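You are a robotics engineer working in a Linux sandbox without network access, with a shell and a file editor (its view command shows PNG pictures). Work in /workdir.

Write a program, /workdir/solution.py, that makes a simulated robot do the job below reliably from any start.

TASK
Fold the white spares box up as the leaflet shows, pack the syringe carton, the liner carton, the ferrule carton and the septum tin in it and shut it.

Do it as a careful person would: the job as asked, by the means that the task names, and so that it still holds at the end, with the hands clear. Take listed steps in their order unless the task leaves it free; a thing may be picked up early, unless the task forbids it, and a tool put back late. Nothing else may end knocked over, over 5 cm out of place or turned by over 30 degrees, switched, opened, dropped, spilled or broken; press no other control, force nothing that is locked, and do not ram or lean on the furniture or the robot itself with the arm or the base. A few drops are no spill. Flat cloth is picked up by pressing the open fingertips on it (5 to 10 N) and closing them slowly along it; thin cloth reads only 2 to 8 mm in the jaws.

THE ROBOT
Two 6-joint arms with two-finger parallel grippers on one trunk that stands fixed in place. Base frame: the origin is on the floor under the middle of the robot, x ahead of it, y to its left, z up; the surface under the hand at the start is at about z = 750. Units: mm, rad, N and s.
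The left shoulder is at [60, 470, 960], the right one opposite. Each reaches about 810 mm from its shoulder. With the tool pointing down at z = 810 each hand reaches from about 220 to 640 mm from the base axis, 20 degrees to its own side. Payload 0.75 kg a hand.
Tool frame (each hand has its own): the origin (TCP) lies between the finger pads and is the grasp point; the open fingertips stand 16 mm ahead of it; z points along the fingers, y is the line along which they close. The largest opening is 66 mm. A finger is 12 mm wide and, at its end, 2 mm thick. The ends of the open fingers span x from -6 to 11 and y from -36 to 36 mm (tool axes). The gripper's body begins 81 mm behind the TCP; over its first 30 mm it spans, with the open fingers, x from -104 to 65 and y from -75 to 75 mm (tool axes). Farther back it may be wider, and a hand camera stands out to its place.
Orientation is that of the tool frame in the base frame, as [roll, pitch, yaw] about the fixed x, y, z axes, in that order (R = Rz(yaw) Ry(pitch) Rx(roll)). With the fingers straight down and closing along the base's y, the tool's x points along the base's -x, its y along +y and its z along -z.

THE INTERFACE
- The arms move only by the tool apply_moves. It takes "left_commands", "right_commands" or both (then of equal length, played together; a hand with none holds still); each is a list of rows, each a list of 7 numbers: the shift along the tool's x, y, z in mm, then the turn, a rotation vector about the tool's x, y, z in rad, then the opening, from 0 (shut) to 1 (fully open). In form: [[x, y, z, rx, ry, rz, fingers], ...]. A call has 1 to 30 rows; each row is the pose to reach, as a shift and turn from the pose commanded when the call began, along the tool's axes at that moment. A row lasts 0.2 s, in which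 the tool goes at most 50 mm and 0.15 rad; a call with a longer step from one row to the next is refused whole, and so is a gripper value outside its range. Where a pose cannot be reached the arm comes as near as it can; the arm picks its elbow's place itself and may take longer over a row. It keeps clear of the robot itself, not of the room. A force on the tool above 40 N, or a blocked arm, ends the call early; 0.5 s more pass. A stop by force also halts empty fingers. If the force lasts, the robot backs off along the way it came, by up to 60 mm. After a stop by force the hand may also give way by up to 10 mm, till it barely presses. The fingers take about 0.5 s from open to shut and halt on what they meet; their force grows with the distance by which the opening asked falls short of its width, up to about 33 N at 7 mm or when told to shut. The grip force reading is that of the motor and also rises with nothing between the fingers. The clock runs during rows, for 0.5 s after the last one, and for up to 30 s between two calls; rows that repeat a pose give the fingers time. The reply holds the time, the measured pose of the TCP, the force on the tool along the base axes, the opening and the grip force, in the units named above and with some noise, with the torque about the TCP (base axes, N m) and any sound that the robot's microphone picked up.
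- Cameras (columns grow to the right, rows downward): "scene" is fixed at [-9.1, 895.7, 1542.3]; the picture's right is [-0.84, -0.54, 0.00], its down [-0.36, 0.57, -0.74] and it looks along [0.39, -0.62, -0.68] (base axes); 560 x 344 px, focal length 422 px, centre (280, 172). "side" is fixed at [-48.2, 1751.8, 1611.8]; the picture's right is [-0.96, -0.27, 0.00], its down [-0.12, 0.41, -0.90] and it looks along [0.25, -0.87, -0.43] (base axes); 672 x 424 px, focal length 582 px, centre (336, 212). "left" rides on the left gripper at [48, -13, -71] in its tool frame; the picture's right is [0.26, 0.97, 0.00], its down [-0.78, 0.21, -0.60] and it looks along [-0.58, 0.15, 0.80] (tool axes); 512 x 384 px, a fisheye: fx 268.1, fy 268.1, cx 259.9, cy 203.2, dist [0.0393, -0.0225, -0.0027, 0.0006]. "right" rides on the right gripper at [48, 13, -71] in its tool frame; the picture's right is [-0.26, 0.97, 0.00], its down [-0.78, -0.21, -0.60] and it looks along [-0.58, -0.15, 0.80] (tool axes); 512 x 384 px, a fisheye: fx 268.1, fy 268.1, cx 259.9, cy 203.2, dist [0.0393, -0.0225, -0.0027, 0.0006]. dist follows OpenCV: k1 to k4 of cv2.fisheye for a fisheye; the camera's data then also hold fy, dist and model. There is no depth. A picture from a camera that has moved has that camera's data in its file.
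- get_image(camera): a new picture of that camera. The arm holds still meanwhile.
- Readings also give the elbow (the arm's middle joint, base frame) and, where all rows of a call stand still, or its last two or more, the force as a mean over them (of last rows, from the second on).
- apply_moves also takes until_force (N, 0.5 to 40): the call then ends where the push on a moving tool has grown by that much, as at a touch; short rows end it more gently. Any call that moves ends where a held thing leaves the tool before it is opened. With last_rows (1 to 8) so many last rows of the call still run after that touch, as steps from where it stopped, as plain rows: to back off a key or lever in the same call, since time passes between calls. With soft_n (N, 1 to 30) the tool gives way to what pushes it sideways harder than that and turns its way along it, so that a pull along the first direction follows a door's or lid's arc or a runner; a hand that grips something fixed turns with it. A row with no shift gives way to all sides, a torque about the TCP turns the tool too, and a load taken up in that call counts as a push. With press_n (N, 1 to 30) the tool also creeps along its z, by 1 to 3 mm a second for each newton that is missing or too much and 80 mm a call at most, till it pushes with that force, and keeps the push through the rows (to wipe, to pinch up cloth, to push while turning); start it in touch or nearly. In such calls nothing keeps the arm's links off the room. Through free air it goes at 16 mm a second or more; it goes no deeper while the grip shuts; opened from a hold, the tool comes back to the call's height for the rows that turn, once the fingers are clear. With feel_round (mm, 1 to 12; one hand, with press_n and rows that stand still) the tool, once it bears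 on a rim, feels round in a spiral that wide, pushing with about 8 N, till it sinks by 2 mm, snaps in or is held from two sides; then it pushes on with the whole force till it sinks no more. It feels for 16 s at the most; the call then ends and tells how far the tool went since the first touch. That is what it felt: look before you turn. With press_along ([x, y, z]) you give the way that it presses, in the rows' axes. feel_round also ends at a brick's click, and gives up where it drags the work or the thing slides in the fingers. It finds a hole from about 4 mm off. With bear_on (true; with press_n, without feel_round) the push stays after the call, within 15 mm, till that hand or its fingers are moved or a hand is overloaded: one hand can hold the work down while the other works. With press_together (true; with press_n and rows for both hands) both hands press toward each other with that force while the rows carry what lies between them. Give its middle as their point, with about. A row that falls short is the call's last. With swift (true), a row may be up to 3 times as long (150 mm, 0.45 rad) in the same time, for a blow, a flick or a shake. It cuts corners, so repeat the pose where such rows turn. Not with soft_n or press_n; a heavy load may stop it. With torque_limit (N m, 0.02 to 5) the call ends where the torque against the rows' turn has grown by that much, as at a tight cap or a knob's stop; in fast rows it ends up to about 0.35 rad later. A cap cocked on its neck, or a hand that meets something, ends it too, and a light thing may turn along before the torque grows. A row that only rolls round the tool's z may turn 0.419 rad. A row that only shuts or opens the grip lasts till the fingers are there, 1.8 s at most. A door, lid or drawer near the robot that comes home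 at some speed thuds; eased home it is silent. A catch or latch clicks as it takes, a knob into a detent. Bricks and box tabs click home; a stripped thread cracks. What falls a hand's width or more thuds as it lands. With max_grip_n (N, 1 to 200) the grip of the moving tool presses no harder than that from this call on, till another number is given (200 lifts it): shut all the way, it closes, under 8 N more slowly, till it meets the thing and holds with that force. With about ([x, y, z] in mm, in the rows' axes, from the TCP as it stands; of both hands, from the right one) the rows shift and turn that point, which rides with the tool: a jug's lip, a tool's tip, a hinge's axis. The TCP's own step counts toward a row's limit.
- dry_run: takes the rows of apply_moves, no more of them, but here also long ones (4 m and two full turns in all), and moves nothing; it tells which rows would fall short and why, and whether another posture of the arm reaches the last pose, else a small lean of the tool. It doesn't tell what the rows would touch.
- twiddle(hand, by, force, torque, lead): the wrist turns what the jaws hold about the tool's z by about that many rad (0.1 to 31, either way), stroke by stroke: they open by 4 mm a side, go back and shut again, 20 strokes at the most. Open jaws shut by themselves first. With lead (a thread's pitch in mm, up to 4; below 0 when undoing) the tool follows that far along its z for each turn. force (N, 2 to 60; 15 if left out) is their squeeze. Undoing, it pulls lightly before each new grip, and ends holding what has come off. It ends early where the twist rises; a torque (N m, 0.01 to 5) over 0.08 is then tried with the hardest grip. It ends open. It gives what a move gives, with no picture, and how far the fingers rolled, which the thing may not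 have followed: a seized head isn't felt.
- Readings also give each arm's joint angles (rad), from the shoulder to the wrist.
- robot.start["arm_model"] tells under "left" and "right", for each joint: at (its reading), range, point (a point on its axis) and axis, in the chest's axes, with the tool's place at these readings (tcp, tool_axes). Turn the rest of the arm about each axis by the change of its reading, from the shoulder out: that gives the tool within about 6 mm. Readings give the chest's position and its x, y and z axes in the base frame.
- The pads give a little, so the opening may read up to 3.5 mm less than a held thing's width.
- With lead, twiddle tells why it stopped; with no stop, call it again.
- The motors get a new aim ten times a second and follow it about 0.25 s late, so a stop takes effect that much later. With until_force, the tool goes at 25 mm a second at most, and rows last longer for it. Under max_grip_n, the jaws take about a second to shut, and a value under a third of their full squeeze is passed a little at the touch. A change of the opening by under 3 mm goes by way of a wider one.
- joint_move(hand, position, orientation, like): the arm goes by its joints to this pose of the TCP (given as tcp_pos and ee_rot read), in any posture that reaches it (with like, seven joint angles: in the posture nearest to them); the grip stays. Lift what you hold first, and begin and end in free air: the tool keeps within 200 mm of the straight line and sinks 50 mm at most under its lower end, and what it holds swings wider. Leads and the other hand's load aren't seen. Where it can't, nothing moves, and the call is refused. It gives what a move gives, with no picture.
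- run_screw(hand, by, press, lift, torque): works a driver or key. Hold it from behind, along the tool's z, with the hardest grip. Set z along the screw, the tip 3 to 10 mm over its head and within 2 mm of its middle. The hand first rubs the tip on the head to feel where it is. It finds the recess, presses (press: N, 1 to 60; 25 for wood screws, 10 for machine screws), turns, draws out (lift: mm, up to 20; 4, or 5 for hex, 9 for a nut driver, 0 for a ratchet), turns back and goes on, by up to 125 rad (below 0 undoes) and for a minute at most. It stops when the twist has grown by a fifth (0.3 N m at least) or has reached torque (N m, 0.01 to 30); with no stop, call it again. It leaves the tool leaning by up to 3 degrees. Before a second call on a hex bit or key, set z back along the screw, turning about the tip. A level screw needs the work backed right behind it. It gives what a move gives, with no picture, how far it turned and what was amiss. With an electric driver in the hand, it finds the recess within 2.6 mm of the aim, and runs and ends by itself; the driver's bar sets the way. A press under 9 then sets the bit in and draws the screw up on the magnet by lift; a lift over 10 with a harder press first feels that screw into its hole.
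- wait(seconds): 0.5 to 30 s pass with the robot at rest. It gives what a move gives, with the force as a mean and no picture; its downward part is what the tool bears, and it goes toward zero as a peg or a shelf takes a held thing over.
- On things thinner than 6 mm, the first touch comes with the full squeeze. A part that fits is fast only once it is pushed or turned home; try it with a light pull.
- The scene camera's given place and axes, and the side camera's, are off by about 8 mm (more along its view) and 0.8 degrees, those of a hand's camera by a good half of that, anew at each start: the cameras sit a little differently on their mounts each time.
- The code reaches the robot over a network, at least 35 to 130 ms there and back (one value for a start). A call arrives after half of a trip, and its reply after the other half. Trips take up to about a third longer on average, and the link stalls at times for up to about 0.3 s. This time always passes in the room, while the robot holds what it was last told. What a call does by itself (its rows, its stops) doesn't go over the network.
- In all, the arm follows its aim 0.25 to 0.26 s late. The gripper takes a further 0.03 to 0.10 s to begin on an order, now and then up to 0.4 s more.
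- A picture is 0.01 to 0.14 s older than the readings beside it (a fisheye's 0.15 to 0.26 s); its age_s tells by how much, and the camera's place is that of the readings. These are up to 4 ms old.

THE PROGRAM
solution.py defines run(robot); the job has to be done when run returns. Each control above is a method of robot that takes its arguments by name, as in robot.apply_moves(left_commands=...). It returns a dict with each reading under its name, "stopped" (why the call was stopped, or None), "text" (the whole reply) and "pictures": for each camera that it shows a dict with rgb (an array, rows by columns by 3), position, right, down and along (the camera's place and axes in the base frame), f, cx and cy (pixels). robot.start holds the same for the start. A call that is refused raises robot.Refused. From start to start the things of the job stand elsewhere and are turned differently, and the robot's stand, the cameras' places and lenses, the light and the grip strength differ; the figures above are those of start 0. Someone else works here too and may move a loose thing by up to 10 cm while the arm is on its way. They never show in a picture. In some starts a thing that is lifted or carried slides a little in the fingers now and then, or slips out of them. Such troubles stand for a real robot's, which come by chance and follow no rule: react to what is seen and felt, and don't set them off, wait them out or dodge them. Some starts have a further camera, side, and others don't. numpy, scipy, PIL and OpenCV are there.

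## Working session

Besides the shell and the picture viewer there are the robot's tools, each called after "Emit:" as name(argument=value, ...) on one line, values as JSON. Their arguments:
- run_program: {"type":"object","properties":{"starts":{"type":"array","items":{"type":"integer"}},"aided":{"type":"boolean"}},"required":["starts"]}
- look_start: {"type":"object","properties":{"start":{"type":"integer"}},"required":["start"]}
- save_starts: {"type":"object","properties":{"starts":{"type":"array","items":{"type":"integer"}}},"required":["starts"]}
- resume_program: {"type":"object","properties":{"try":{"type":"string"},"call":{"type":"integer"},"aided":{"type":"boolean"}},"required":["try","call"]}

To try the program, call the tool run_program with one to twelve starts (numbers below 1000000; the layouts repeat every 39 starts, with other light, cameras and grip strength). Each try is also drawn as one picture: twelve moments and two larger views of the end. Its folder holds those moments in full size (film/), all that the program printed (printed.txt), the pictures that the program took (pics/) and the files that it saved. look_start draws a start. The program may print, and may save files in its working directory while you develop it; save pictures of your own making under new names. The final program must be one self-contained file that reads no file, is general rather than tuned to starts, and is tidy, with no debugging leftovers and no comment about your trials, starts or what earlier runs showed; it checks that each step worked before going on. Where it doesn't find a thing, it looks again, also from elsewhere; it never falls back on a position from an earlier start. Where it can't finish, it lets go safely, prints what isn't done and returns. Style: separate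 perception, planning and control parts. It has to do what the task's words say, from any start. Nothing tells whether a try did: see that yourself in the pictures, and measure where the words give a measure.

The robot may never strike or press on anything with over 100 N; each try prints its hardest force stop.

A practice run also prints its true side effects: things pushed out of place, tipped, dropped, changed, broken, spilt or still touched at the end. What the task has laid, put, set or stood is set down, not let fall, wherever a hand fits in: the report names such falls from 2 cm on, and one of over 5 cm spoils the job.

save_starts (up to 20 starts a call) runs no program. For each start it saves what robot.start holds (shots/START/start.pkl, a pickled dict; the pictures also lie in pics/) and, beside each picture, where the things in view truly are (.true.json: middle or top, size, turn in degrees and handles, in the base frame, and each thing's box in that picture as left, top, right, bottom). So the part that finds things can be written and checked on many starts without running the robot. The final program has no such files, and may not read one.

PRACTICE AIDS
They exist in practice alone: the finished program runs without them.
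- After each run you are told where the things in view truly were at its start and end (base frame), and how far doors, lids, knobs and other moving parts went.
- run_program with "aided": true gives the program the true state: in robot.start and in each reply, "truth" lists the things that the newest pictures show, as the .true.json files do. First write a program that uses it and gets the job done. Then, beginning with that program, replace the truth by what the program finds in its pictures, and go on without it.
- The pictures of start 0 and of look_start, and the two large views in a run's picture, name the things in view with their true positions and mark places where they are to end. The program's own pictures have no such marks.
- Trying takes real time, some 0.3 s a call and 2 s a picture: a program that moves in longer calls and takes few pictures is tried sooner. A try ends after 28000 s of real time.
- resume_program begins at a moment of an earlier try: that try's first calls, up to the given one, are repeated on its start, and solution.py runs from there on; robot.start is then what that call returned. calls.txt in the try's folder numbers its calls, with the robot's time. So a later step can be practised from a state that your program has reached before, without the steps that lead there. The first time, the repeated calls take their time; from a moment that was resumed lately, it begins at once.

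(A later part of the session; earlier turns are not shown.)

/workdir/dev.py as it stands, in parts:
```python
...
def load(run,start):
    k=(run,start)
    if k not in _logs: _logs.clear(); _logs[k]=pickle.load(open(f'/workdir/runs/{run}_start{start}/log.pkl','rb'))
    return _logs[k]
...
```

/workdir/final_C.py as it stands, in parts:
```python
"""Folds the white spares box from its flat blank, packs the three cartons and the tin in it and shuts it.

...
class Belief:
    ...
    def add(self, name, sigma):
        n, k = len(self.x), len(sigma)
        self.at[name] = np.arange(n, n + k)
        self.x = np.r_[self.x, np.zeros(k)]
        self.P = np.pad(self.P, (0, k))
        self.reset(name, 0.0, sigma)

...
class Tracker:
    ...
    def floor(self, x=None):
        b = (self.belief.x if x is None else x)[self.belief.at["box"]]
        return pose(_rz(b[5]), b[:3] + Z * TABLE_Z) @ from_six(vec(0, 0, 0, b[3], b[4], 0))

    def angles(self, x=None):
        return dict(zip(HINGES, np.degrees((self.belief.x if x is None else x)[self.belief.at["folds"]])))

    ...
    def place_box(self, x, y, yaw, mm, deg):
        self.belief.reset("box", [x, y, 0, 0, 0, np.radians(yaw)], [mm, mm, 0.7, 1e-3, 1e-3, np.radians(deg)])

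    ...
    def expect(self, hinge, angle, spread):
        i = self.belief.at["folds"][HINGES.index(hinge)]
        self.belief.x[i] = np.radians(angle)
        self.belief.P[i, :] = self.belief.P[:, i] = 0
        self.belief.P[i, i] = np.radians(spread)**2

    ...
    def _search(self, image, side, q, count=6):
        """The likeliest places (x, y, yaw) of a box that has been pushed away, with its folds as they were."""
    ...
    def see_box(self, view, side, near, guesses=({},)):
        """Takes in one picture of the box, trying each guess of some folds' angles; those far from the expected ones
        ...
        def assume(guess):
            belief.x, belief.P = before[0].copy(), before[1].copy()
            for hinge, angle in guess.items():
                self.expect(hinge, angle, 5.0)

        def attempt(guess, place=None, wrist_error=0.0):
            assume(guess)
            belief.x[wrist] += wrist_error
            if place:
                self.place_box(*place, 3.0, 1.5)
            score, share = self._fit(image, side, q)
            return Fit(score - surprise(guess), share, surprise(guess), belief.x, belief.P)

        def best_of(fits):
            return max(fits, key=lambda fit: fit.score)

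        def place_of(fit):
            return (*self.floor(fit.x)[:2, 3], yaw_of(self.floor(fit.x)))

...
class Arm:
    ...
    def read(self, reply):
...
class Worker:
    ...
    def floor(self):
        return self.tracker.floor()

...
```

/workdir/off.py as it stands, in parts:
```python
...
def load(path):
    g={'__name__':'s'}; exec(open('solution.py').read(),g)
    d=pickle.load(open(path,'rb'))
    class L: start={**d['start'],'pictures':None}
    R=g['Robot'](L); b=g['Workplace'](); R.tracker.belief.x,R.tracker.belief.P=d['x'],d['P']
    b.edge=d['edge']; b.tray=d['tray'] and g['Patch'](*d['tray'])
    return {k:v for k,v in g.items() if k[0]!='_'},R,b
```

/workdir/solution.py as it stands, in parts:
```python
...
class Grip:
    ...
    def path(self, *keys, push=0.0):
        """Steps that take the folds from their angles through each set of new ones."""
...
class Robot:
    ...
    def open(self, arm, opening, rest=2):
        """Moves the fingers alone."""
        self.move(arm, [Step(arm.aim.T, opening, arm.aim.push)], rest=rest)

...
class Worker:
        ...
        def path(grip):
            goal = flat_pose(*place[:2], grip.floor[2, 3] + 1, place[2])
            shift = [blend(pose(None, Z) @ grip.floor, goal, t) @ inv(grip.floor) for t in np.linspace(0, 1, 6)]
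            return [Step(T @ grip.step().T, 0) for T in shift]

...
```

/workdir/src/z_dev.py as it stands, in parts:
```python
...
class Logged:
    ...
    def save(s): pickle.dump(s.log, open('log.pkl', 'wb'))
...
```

```bash
cd /workdir; nproc; for b in $(ls runs | cut -d_ -f1 | sort -u | tail -32); do n=$(ls -d runs/${b}_* | wc -l); l=$(grep -h "^STATE" runs/${b}_*/more.txt 2>/dev/null | sort -k9 -n | tail -1); f=$(grep -h "^STATE" runs/${b}_*/more.txt 2>/dev/null | head -1 | cut -d' ' -f2); echo "$b n=$n first=$f $l"; done; python3 -c "
from PIL import Image, ImageDraw
import glob,os
f=sorted(glob.glob('runs/102_start1612/pics/*.png'))
f=f[-56:-32]
o=Image.new('RGB',(320*6,240*4))
for k,n in enumerate(f):
    i=Image.open(n).resize((320,240)); ImageDraw.Draw(i).text((4,4),os.path.basename(n),fill='yellow'); o.paste(i,(320*(k%6),240*(k//6)))
o.save('/tmp/y.png')"; for d in runs/102_*; do echo $d $(stat -c %y $d/printed.txt | cut -c12-19) $(stat -c %y $d/solution.py | cut -c12-19) $(stat -c %y $d/film.png | cut -c12-19); done
```

```text
2
071 n=1 first= 
072 n=1 first=wings STATE wings call 641
073 n=1 first=wings STATE wings call 642
074 n=1 first=back STATE shut call 679
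075 n=1 first=back STATE back call 506
076 n=1 first=wings STATE wings call 543
077 n=1 first=shut STATE shut call 572
078 n=6 first=cameras STATE tray call 19 42s cpu 11 real 105
079 n=6 first=cameras STATE ears call 306 550s cpu 66 real 625
080 n=1 first=front STATE front call 303 569s cpu 16 real 633
081 n=1 first= 
082 n=1 first= 
083 n=1 first= 
084 n=1 first= 
085 n=1 first=front STATE front call 292 547s cpu 18 real 167
086 n=1 first=back STATE wings call 401 789s cpu 27 real 718
087 n=1 first= 
088 n=1 first=pack STATE shut call 519 1065s cpu 18 real 287
089 n=12 first=cameras STATE shut call 705 1530s cpu 184 real 1833
090 n=1 first= 
091 n=1 first= 
092 n=1 first=front STATE front call 253 510s cpu 9 real 257
093 n=1 first=front STATE front call 257 524s cpu 9 real 167
094 n=12 first=cameras STATE pack call 696 1528s cpu 189 real 1877
095 n=10 first=cameras STATE shut call 563 1220s cpu 109 real 2067
096 n=6 first=cameras STATE front call 432 817s cpu 85 real 1285
097 n=12 first= 
098 n=4 first=cameras STATE room call 27 65s cpu 7 real 73
099 n=6 first= 
100 n=3 first=cameras STATE room call 30 65s cpu 7 real 75
101 n=12 first= 
102 n=12 first= 
runs/102_start1576 16:18:11 15:56:20 00:00:00
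runs/102_start1577 16:29:23 15:55:10 00:00:00
runs/102_start1579 16:25:09 15:56:19 00:00:00
runs/102_start1591 16:22:33 15:56:20 00:00:00
runs/102_start1596 16:20:06 15:55:45 00:00:00
runs/102_start1602 16:20:48 15:55:10 00:00:00
runs/102_start1604 16:20:34 15:56:19 00:00:00
runs/102_start1610 16:20:20 15:55:42 00:00:00
runs/102_start1612 16:10:24 15:55:44 00:00:00
runs/102_start1621 16:18:06 15:55:45 00:00:00
runs/102_start1633 16:17:30 15:55:09 00:00:00
runs/102_start1637 16:17:52 15:55:11 00:00:00
```

View /tmp/y.png

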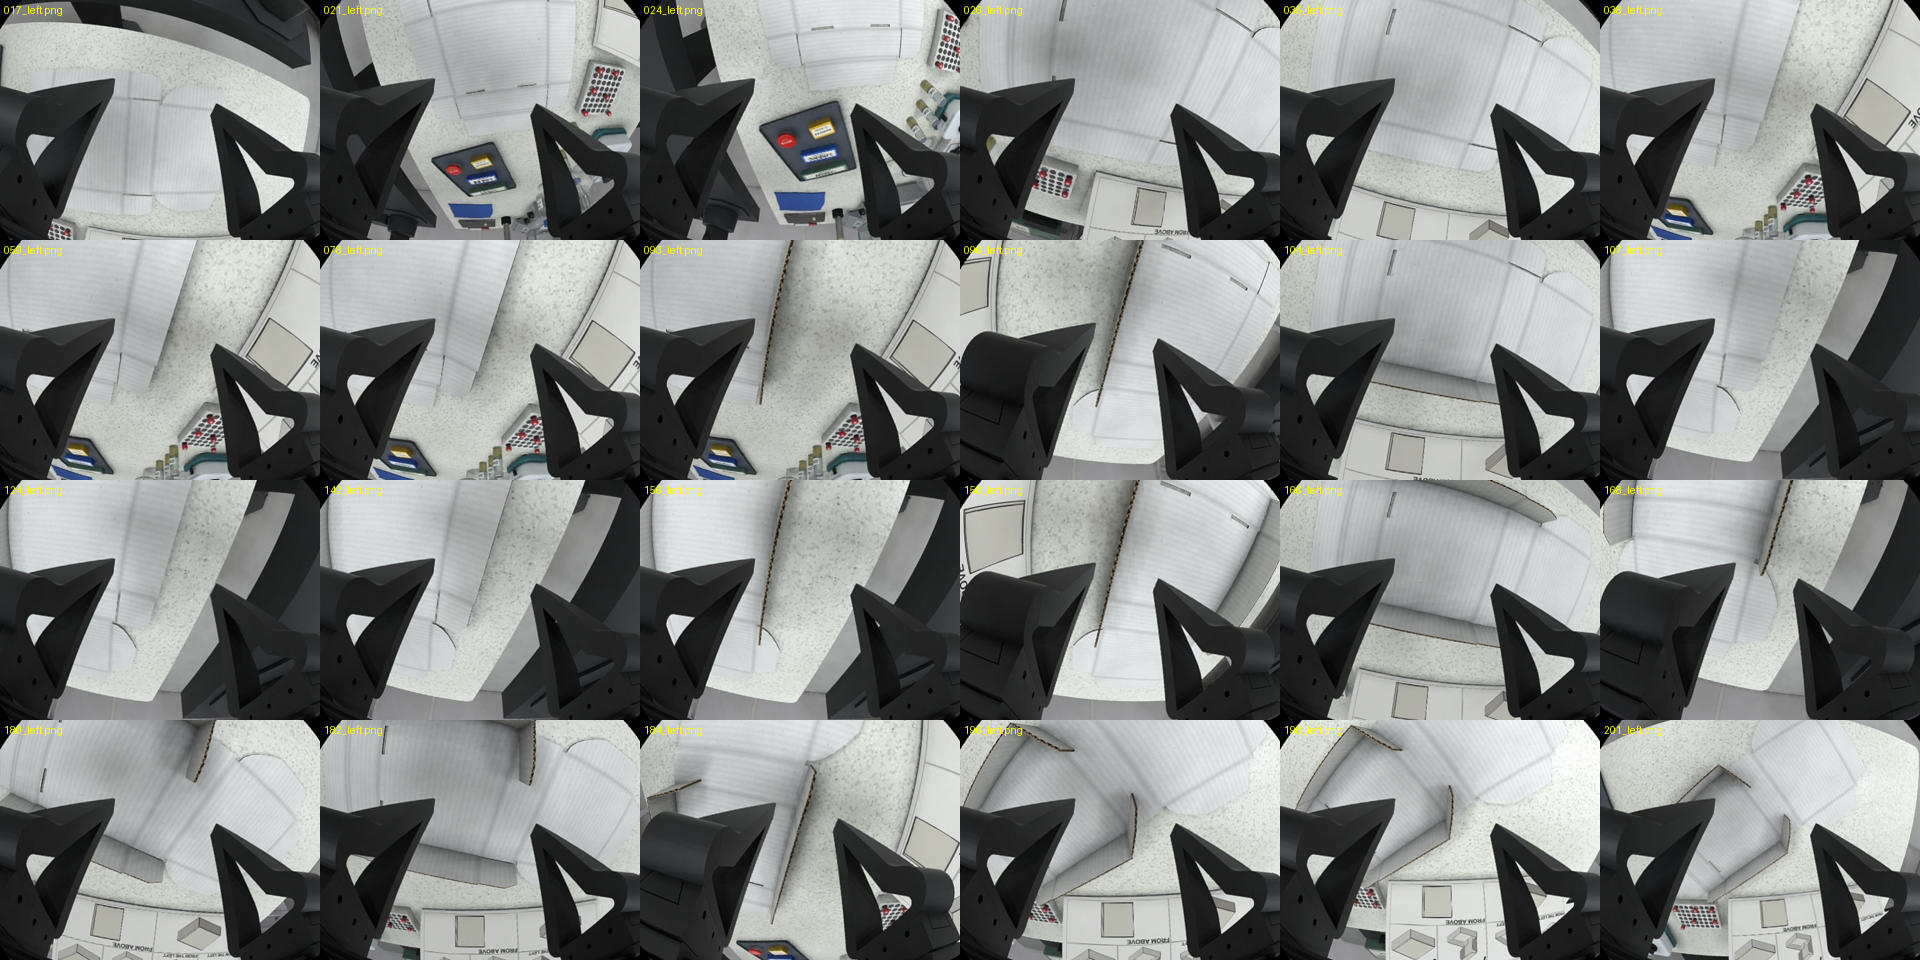

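```bash
cd /workdir; grep -n "class Tracker" -A175 new/d_see.py new/e_bench.py | cut -d- -f3- | cut -c1-170; cat runs/102_start1612/pics/201_left.json | head -c 700; ls runs/102_start1612/pics/*.png | tail -40 | xargs -n1 basename | tr '\n' ' '; python3 -c "
from PIL import Image, ImageDraw
o=Image.new('RGB',(480*4,300*3))
import glob
for k,s in enumerate([1576,1577,1579,1596,1591,1602,1604,1610,1612,1621,1633,1637]):
    i=Image.open(sorted(glob.glob(f'runs/102_start{s}/film/*.png'))[-1]).resize((480,300)); ImageDraw.Draw(i).text((200,4),str(s),fill='red'); o.paste(i,(480*(k%4),300*(k//4)))
o.save('/tmp/e.png')"
```

```text
new/d_see.py:255:class Tracker:
    """Fits the jointed model of the box and the fingers' outline to the hand cameras' pictures."""

    PLAY = [0.3, 0.3, 0.3, 0.002, 0.002, 0.002]

    def __init__(self, chains):
        self.belief = Belief()
        self.eyes = {side: HandEye(self.belief, chain, side) for side, chain in chains.items()}
        self.belief.add("play", self.PLAY)
        self.belief.add("box", [1, 1, 1, 1, 1, 1])
        self.belief.add("folds", np.full(len(HINGES), 1e-3))
        self.marks = Marks()

    # ---- state

    def floor(self, x=None):
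        b = (self.belief.x if x is None else x)[self.belief.at["box"]]
        return pose(_rz(b[5]), b[:3] + Z * TABLE_Z) @ from_six(vec(0, 0, 0, b[3], b[4], 0))

    def angles(self, x=None):
        return dict(zip(HINGES, np.degrees((self.belief.x if x is None else x)[self.belief.at["folds"]])))

    def poses(self, x=None):
        return panel_poses(self.floor(x), self.angles(x))

    def place_box(self, x, y, yaw, mm, deg):
        self.belief.reset("box", [x, y, 0, 0, 0, np.radians(yaw)], [mm, mm, 0.7, 1e-3, 1e-3, np.radians(deg)])

    def box_may_move(self, mm, deg):
        self.belief.loosen("box", [mm, mm, 0, 0, 0, np.radians(deg)])
        self.belief.loosen("folds", np.where(np.abs(self.belief["folds"]) > 0.1, np.radians(deg / 2), 0.0))

    def camera(self, view, side, near):
        """The true pose of the hand camera that took a picture."""
        return self.eyes[side].camera(self._joints(view, side, near), self.belief.x)[1]

    def expect(self, hinge, angle, spread):
        i = self.belief.at["folds"][HINGES.index(hinge)]
        self.belief.x[i] = np.radians(angle)
        self.belief.P[i, :] = self.belief.P[:, i] = 0
        self.belief.P[i, i] = np.radians(spread)**2

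    # ---- measurements

    def _joints(self, view, side, near):
        eye = self.eyes[side]
        return eye.chain.inverse(view.T @ inv(eye.mount), near)

    def _slopes(self, view, camera, points, normal):
        """Change of each point's pixel, along its normal, for a twist of the point (n x 6)."""
        base = view.project(points, camera)
        g = np.stack([((view.project(points + 0.01 * e, camera) - base) * normal).sum(1) for e in (X, Y, Z)], 1) / 0.01
        return np.c_[g, np.cross(points, g)]

    def _predict(self, view, side, q, x):
        """The pieces in sight: pixels along them, normals, dark widths, pixels per mm and the Jacobian."""
        eye, at, m = self.eyes[side], self.belief.at, self.marks
        camera, poses = eye.camera(q, x)[1], self.poses(x)
        a, b, width, visible = m.seen_from(poses, camera[:3, 3])
        line = view.project(a[:, None] + (b - a)[:, None] * np.linspace(0.03, 0.97, 9)[None, :, None], camera)
        along = line[:, -1] - line[:, 0]
        length = np.linalg.norm(along, axis=1) + 1e-9
        normal = np.c_[-along[:, 1], along[:, 0]] / length[:, None]
        centre = line[:, 4]
        visible &= (length > 6) & (line.min((1, 2)) > 0) & (centre[:, 0] < view.width) & (centre[:, 1] < view.height)
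        slopes = self._slopes(view, camera, (a + b) / 2, normal)
        zoom = np.linalg.norm(slopes[:, :3], axis=1)
        apart = centre[None] - centre[:, None]
        across, lengthwise = (np.abs((apart * v[:, None]).sum(2)) for v in (normal, along / length[:, None]))
        rival = (np.abs(normal @ normal.T) > 0.95) & (lengthwise < 0.55 * length[:, None]) & visible[None]
        rival &= across < np.maximum(3.5, 1.6 * width * zoom)[:, None]
        np.fill_diagonal(rival, False)
        visible &= ~rival.any(1)
        J = np.zeros((len(a), len(x)))
        for block, twists in eye.twists(q, x).items():
            J[:, at[block]] = -slopes @ twists
        box = own_twists(poses["floor"])
        box[:3, :3] = np.eye(3)
        J[:, at["box"]] = slopes @ box
        for k, name in enumerate(HINGES):
            axis, point = poses[name][:3, :3] @ PANELS[name].axis, apply(poses[name], PANELS[name].hinge)
            J[:, at["folds"][k]] = m.carried[:, k] * (slopes @ np.r_[np.cross(point, axis), axis])
        k = np.flatnonzero(visible)
        return line[k], normal[k], width[k] * zoom[k], zoom[k], J[k]

    def _fit(self, image, side, q):
        """Fits the belief to a picture; gives a score and the share of the expected edges that were found."""
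        belief, view = self.belief, image.view
        x, P = belief.x.copy(), belief.P
        for doubt in (1, 0.6, 0.35, 0.2, 0.1, 0.04, 0):
            line, normal, width, zoom, J = self._predict(view, side, q, x)
            clear = view.sample(image.clear, line).min(1) > 0.99 if len(line) else np.zeros(0, bool)
            if clear.sum() < 8:
                return 0.0, 0.0
            noise = np.hypot(np.where(width > 0, 0.5, 0.7), 0.45 * zoom)
            before, now = (np.sqrt(((J @ C) * J).sum(1)) for C in (belief.P, P))
            spread = np.minimum(np.sqrt((doubt * before)**2 + now**2 + noise**2), 20)
            offsets, response = image.respond(line, normal, width, 3 * spread.max())
            offset, height = best_peaks(offsets, response, 1.3 * spread, 0.018)
            ok = clear & (height > 0)
            reach = 2.5 * np.hypot(noise, 0.4 * doubt * before)
            trust = noise * np.sqrt(1 + 0.03 / np.maximum(height, 1e-3)) * (1 + 2 * doubt)
            x, P, weight = belief.solve(x, J[ok], offset[ok], trust[ok], reach[ok])
        belief.x, belief.P = x, P
        evidence = (weight * np.sqrt(np.minimum(height[ok] / 0.08, 1))).sum()
        found = np.zeros(len(ok), bool)
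        found[ok] = weight > 0.5
        expected = max((found | (clear & (view.sample(image.burnt, line).mean(1) < 0.5))).sum(), 8)
        return evidence - 0.4 * expected, found.sum() / expected

    def _search(self, image, side, q, count=6):
        """The likeliest places (x, y, yaw) of a box that has been pushed away, with its folds as they were."""
        view, camera = image.view, self.eyes[side].camera(q, self.belief.x)[1]
        floor, angles, strength = self.floor(), self.angles(), image.by_direction()
        steps = np.arange(-130, 131, 5.0)
        shifts = np.dstack(np.meshgrid(steps, steps, indexing="ij") + (np.zeros((len(steps),) * 2),))
        turns, scores = np.arange(-30, 31, 3.0), []
        for turn in turns:
            poses = panel_poses(turn_about(floor[:3, 3], Z, turn) @ floor, angles)
            a, b, _, visible = self.marks.seen_from(poses, camera[:3, 3])
            a, b = (view.project(e[visible, None, None] + shifts, camera) for e in (a, b))
            d, middle = b - a, np.round((a + b) / 2).astype(int)
            direction = np.round(np.arctan2(d[..., 1], d[..., 0]) / np.pi * len(strength)).astype(int) % len(strength)
            rows, columns = middle[..., 1].clip(0, view.height - 1), middle[..., 0].clip(0, view.width - 1)
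            scores.append(strength[direction, rows, columns].sum(0))
        scores = np.array(scores)
        peaks = np.argwhere(scores == ndimage.maximum_filter(scores, 3))
        peaks = peaks[np.argsort(-scores[tuple(peaks.T)])[:count]]
        return [(*(floor[:2, 3] + shifts[i, j, :2]), yaw_of(floor) + turns[k]) for k, i, j in peaks]

    def see_box(self, view, side, near, guesses=({},)):
        """Takes in one picture of the box, trying each guess of some folds' angles; those far from the expected ones
        need better proof. If no likely one fits well, it tries other errors of the wrist and other places of the box.
        Tells whether the box was found; if not, the belief stays as it was."""
        belief, expected = self.belief, self.angles()
        belief.reset("play", 0.0, self.PLAY)
        image, q, before = EdgeImage(view), self._joints(view, side, near), (belief.x, belief.P)
        wrist = belief.at[side + " joints"][3:6]

        def surprise(guess):
            return min(sum(abs(angle - expected[hinge]) for hinge, angle in guess.items()) / 16, 4.0)

        def assume(guess):
            belief.x, belief.P = before[0].copy(), before[1].copy()
            for hinge, angle in guess.items():
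                self.expect(hinge, angle, 5.0)

        def attempt(guess, place=None, wrist_error=0.0):
            assume(guess)
            belief.x[wrist] += wrist_error
            if place:
                self.place_box(*place, 3.0, 1.5)
            score, share = self._fit(image, side, q)
            return Fit(score - surprise(guess), share, surprise(guess), belief.x, belief.P)

        def best_of(fits):
            return max(fits, key=lambda fit: fit.score)

        def place_of(fit):
            return (*self.floor(fit.x)[:2, 3], yaw_of(self.floor(fit.x)))

        likeliest, unsure_of_wrist = min(guesses, key=surprise), np.diag(belief.P)[wrist].min() > 0.03**2
        best = best_of(attempt(guess) for guess in guesses)
        if best.share < 0.8 and unsure_of_wrist:
            best = best_of([best] + [attempt(likeliest, None, e) for e in itertools.product((-0.05, 0, 0.05), repeat=3)])
        if best.share < 0.78 or best.surprise > 1.5:
            assume(likeliest)
            moved = best_of(attempt(likeliest, place) for place in self._search(image, side, q))
            moved = best_of(attempt(guess, place_of(moved)) for guess in guesses)
            best = moved if moved.score > best.score + 1.5 else best
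        found = best.share >= 0.62 and best.score > 1
        belief.x, belief.P = (best.x, best.P) if found else before
        return found

    def see_fingers(self, view, side, opening):
        """Finds how the camera sits on its mount from the outline of the open fingers."""
{"position": [362.9, 258.4, 1071.5], "right": [0.0405, 0.9922, 0.1177], "down": [0.8986, -0.0876, 0.43], "along": [0.437, 0.0884, -0.8951], "f": 268.1, "cx": 259.9, "cy": 203.2, "fy": 268.1, "dist": [0.0393, -0.0225, -0.0027, 0.0006], "model": "fisheye", "age_s": 0.187}166_left.png 168_left.png 180_left.png 182_left.png 184_left.png 196_left.png 198_left.png 201_left.png 203_left.png 206_left.png 212_left.png 215_left.png 217_left.png 219_left.png 222_left.png 228_left.png 230_left.png 233_left.png 235_left.png 237_left.png 244_left.png 246_left.png 248_left.png 251_left.png 253_left.png 264_left.png 266_left.png 268_left.png 270_left.png 273_left.png 279_left.png 281_left.png 283_left.png 286_left.png 288_left.png 294_left.png 296_left.png 298_left.png 301_left.png 303_left.png 
```

View /tmp/e.png

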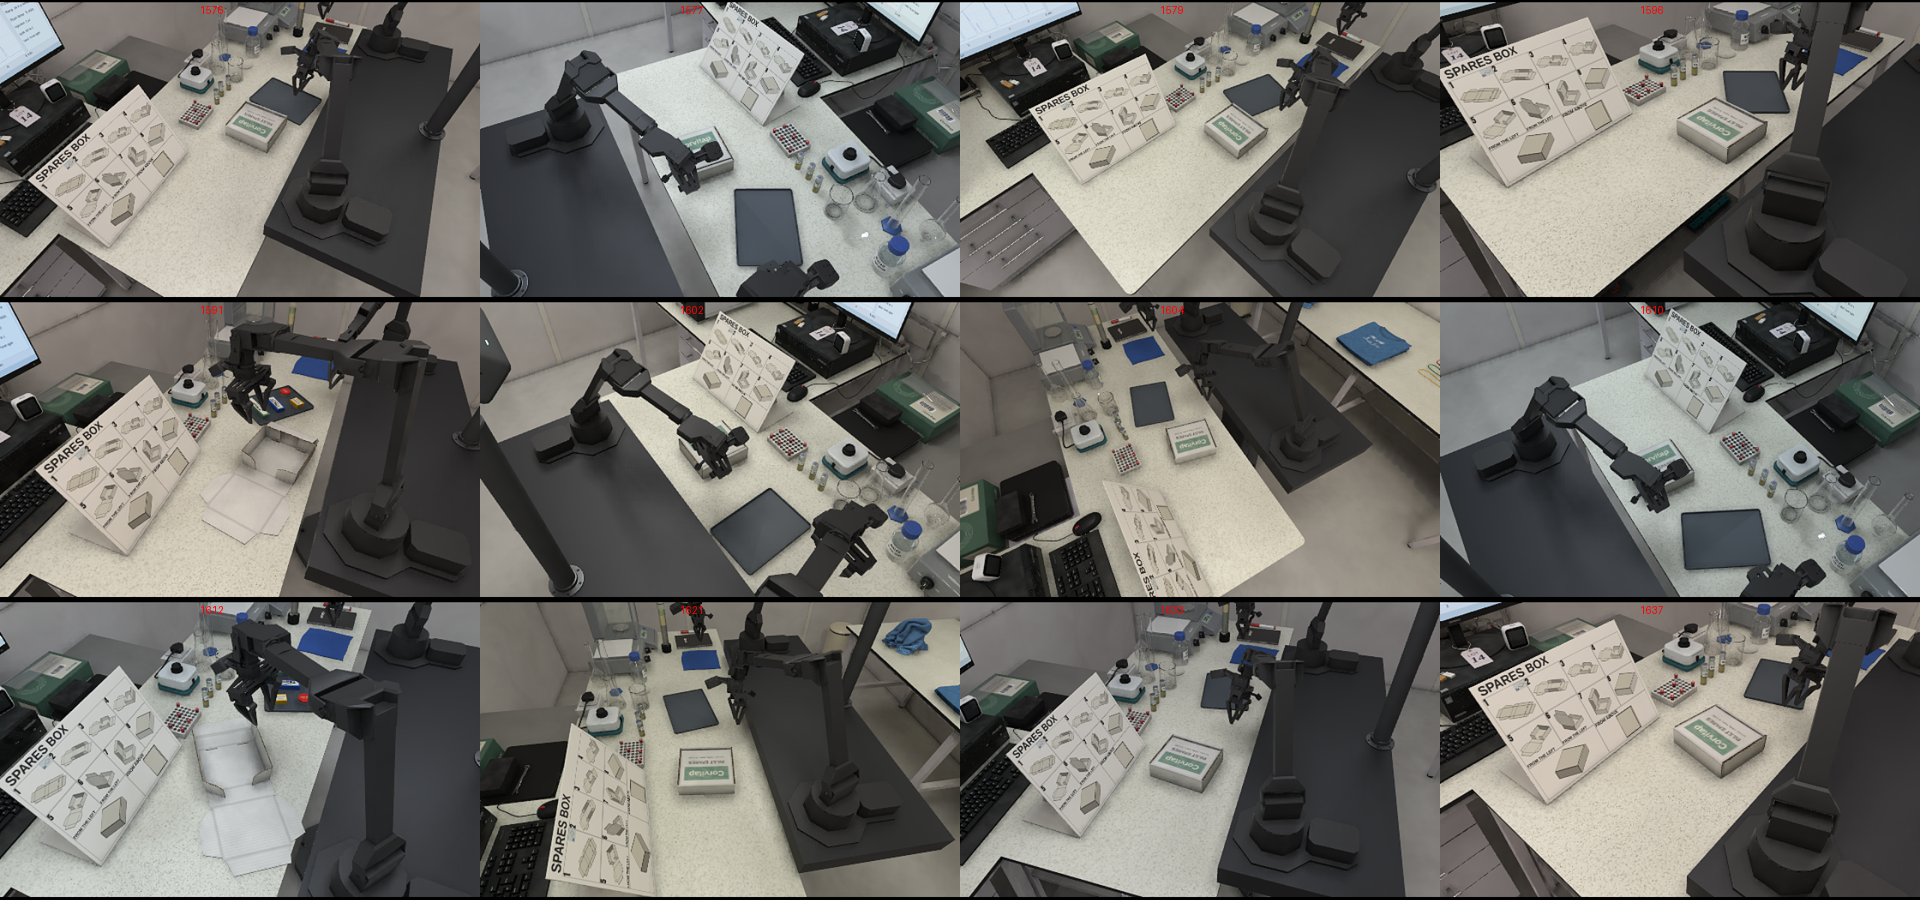

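```bash
cd /workdir; cp -r new new_C; python3 - <<'E'
p='new/d_see.py'; s=open(p).read()
s=s.replace('''    def _search(self, image, side, q, count=6):
        """The likeliest places (x, y, yaw) of a box that has been pushed away, with its folds as they were."""''','''    def _search(self, image, side, q, turns, count=6):
        """The likeliest places (x, y, yaw) of a box that has been pushed away and turned, with its folds as they were."""''')
s=s.replace("        turns, scores = np.arange(-30, 31, 3.0), []\n","        scores = []\n")
s=s.replace('''    PLAY = [0.3, 0.3, 0.3, 0.002, 0.002, 0.002]
''','''    PLAY = [0.3, 0.3, 0.3, 0.002, 0.002, 0.002]
    NUDGED, SWUNG = np.arange(-30, 31, 3.0), np.r_[-66:-32:3.0, 33:67:3.0]     # turns at which a lost box is sought
''')
s=s.replace('''        likeliest, unsure_of_wrist =''','''        def elsewhere(turns):
            assume(likeliest)
            fit = best_of(attempt(likeliest, place) for place in self._search(image, side, q, turns))
            return best_of(attempt(guess, place_of(fit)) for guess in guesses)

        def is_good(fit, share=0.62, score=1):
            return fit.share >= share and fit.score > score

        likeliest, unsure_of_wrist =''')
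s=s.replace('''            assume(likeliest)
            moved = best_of(attempt(likeliest, place) for place in self._search(image, side, q))
            moved = best_of(attempt(guess, place_of(moved)) for guess in guesses)
            best = moved if moved.score > best.score + 1.5 else best
        found = best.share >= 0.62 and best.score > 1
''','''            moved = elsewhere(self.NUDGED)
            best = moved if moved.score > best.score + 1.5 else best
        if not is_good(best):
            swung = elsewhere(self.SWUNG)
            best = swung if is_good(swung, 0.7, 5) else best
        found = is_good(best)
''')
open(p,'w').write(s)
E
cat new/[a-y]_*.py > final_D.py; diff final_C.py final_D.py; cat > /tmp/t2.py <<'E'
import sys,pickle,time,json,glob,os,numpy as np
from PIL import Image
def mod(f):
    g={'__name__':'s'}; exec(open(f).read(),g); return g
d=pickle.load(open('runs/094_start331/state_tray.pkl','rb'))
class L: start={**d['start'],'pictures':None}
def view(g,n):
    j=json.load(open(f'runs/102_start1612/pics/{n}_left.json')); j['rgb']=np.array(Image.open(f'runs/102_start1612/pics/{n}_left.png').convert('RGB')); return g['View'](j)
near=np.array([0,0.5,1.2,0,1.2,0.]); 
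def setup(g,t,place,rb,mm,deg):
    t.place_box(*place,mm,deg)
    for h,a in dict(side_l=83,side_r=83,ear_lb=73,ear_rb=rb).items(): t.expect(h,a,4)
gC,gD=mod('final_C.py'),mod('final_D.py')
R=gD['Robot'](L); t=R.tracker; near=R.left.q
setup(gD,t,(464,203,36),51,2,1)
for n in ('201','203','206','198','196'):
    ok=t.see_box(view(gD,n),'left',near); print('cal',n,ok,t.floor()[:2,3].round(),round(gD['yaw_of'](t.floor())),flush=True)
x,P=t.belief.x.copy(),t.belief.P.copy()
for name,g,place in (('C',gC,(430,200,-5)),('D',gD,(430,200,-5)),('D far off',gD,(430,200,-60))):
    t=g['Robot'](L).tracker
    for n in ('212','215','217','219','222','264'):
        t.belief.x,t.belief.P=x.copy(),P.copy(); setup(g,t,place,88,6,2); t0=time.time()
        gs=[{'ear_rb':a} for a in range(0,101,10)] if n!='264' else [{}]
        ok=t.see_box(view(g,n),'left',near,gs)
        print(name,n,ok,t.floor()[:2,3].round(),round(g['yaw_of'](t.floor())),round(t.angles()['ear_rb']),round(time.time()-t0,1),flush=True)
E
timeout 200 python3 /tmp/t2.py
```

```text
579a580
>     NUDGED, SWUNG = np.arange(-30, 31, 3.0), np.r_[-66:-32:3.0, 33:67:3.0]     # turns at which a lost box is sought
686,687c687,688
<     def _search(self, image, side, q, count=6):
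<         """The likeliest places (x, y, yaw) of a box that has been pushed away, with its folds as they were."""
---
>     def _search(self, image, side, q, turns, count=6):
>         """The likeliest places (x, y, yaw) of a box that has been pushed away and turned, with its folds as they were."""
692c693
<         turns, scores = np.arange(-30, 31, 3.0), []
---
>         scores = []
736a738,745
>         def elsewhere(turns):
>             assume(likeliest)
>             fit = best_of(attempt(likeliest, place) for place in self._search(image, side, q, turns))
>             return best_of(attempt(guess, place_of(fit)) for guess in guesses)
> 
>         def is_good(fit, share=0.62, score=1):
>             return fit.share >= share and fit.score > score
> 
742,744c751
<             assume(likeliest)
<             moved = best_of(attempt(likeliest, place) for place in self._search(image, side, q))
<             moved = best_of(attempt(guess, place_of(moved)) for guess in guesses)
---
>             moved = elsewhere(self.NUDGED)
746c753,756
<         found = best.share >= 0.62 and best.score > 1
---
>         if not is_good(best):
>             swung = elsewhere(self.SWUNG)
>             best = swung if is_good(swung, 0.7, 5) else best
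>         found = is_good(best)
cal 201 True [463. 203.] 36
cal 203 True [462. 203.] 36
cal 206 True [462. 203.] 36
cal 198 True [462. 203.] 36
cal 196 True [462. 203.] 36
C 212 False [430. 200.] -5 88 5.2
C 215 False [430. 200.] -5 88 4.8
C 217 False [430. 200.] -5 88 5.1
C 219 False [430. 200.] -5 88 4.6
C 222 False [430. 200.] -5 88 5.5
C 264 False [430. 200.] -5 88 3.1
D 212 True [462. 202.] 35 50 9.1
D 215 True [461. 203.] 36 51 8.2
D 217 True [462. 202.] 36 51 9.5
D 219 True [462. 203.] 36 74 8.4
D 222 True [463. 203.] 36 90 10.8
D 264 True [461. 199.] 36 90 8.3
D far off 212 False [430. 200.] -60 88 12.0
D far off 215 False [430. 200.] -60 88 10.6
D far off 217 False [430. 200.] -60 88 10.9
D far off 219 False [430. 200.] -60 88 11.2
D far off 222 False [430. 200.] -60 88 11.5
D far off 264 False [430. 200.] -60 88 9.1
```

```bash
cd /workdir; cat > /tmp/t3.py <<'E'
import sys,pickle,time,glob,os,re,numpy as np
g={'__name__':'s'}; exec(open('final_D.py').read(),g)
part=int(sys.argv[1]); cases=[]
for m in sorted(glob.glob('runs/09[456]_*/more.txt')+glob.glob('runs/089_*/more.txt'),reverse=True):
    ls=[l for l in open(m) if ' SEE ' in l and 'FAIL' in l]
    seen=set()
    for l in ls:
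        k=l.split()[2]
        if k not in seen: seen.add(k); cases.append((os.path.dirname(m),int(l.split()[0]),l.strip()))
print(len(cases),'cases'); T=time.time()
for d,n,l in cases[part::2]:
    if time.time()-T>130: break
    try:
        log=pickle.load(open(d+'/log.pkl','rb')); s=pickle.load(open(f'{d}/see_{n}.pkl','rb'))
        class L: start=log[0][2]
        t=g['Robot'](L).tracker; t.belief.x,t.belief.P=s['x'],s['P']
        r=log[n][2]; ok=t.see_box(g['View'](r['pictures'][s['side']]),s['side'],s['near'],s['guesses'])
        tr=[x for x in r.get('truth') or [] if x['name']=='white spares box']
        print(d[5:],n,l.split()[2],ok,t.floor()[:2,3].round(),round(g['yaw_of'](t.floor())),tr and (tr[0]['centre'][:2],tr[0]['yaw']),flush=True)
    except Exception as e: print(d,n,'ERR',repr(e)[:80],flush=True)
E
(timeout 170 python3 /tmp/t3.py 0 > /tmp/a0 2>&1 &) ; timeout 170 python3 /tmp/t3.py 1 > /tmp/a1 2>&1; sleep 8; cat /tmp/a0 /tmp/a1
```

```text
11 cases
094_start323 388 look<take False [409. 301.] -7 ([406.0, 302.0], -6.0)
094_start323 851 look<see False [386. 196.] -4 ([382.0, 206.0], -3.0)
094_start321 722 look<see False [382. 212.] -6 ([384.0, 190.0], -4.0)
094_start313 675 look<take False [402. 222.] -2 ([404.0, 215.0], -2.0)
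089_start271 74 look<look_at_flap True [381. 291.] -2 ([384.0, 289.0], -2.0)
11 cases
094_start323 828 look<slide False [390. 225.] -5 ([386.0, 218.0], -4.0)
094_start321 704 look<take False [393. 209.] -6 ([387.0, 201.0], -5.0)
094_start313 509 look<transfer False [383. 220.] -9 ([382.0, 217.0], -9.0)
094_start313 764 look<see False [406. 206.] -5 ([393.0, 192.0], -6.0)
089_start236 235 look<lift False [390. 238.] -9 ([391.0, 235.0], -9.0)
```

```bash
cd /workdir; cp final_D.py solution.py; python3 -m py_compile solution.py && python3 -c "
g={'__name__':'s'}; exec(open('solution.py').read(),g); print('run' in g)"; grep -nE "pickle|truth|open\(['\"]|RESUME|runs/" solution.py; grep -nE "^(import|from) " solution.py; grep -n "_search(" solution.py; wc -l solution.py
```

```text
True
5:import collections
6:import itertools
7:import re
8:from contextlib import suppress
10:import numpy as np
11:import cv2
12:from scipy import ndimage
13:from scipy.optimize import least_squares
14:from scipy.spatial.transform import Rotation
687:    def _search(self, image, side, q, turns, count=6):
740:            fit = best_of(attempt(likeliest, place) for place in self._search(image, side, q, turns))
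2574 solution.py
```

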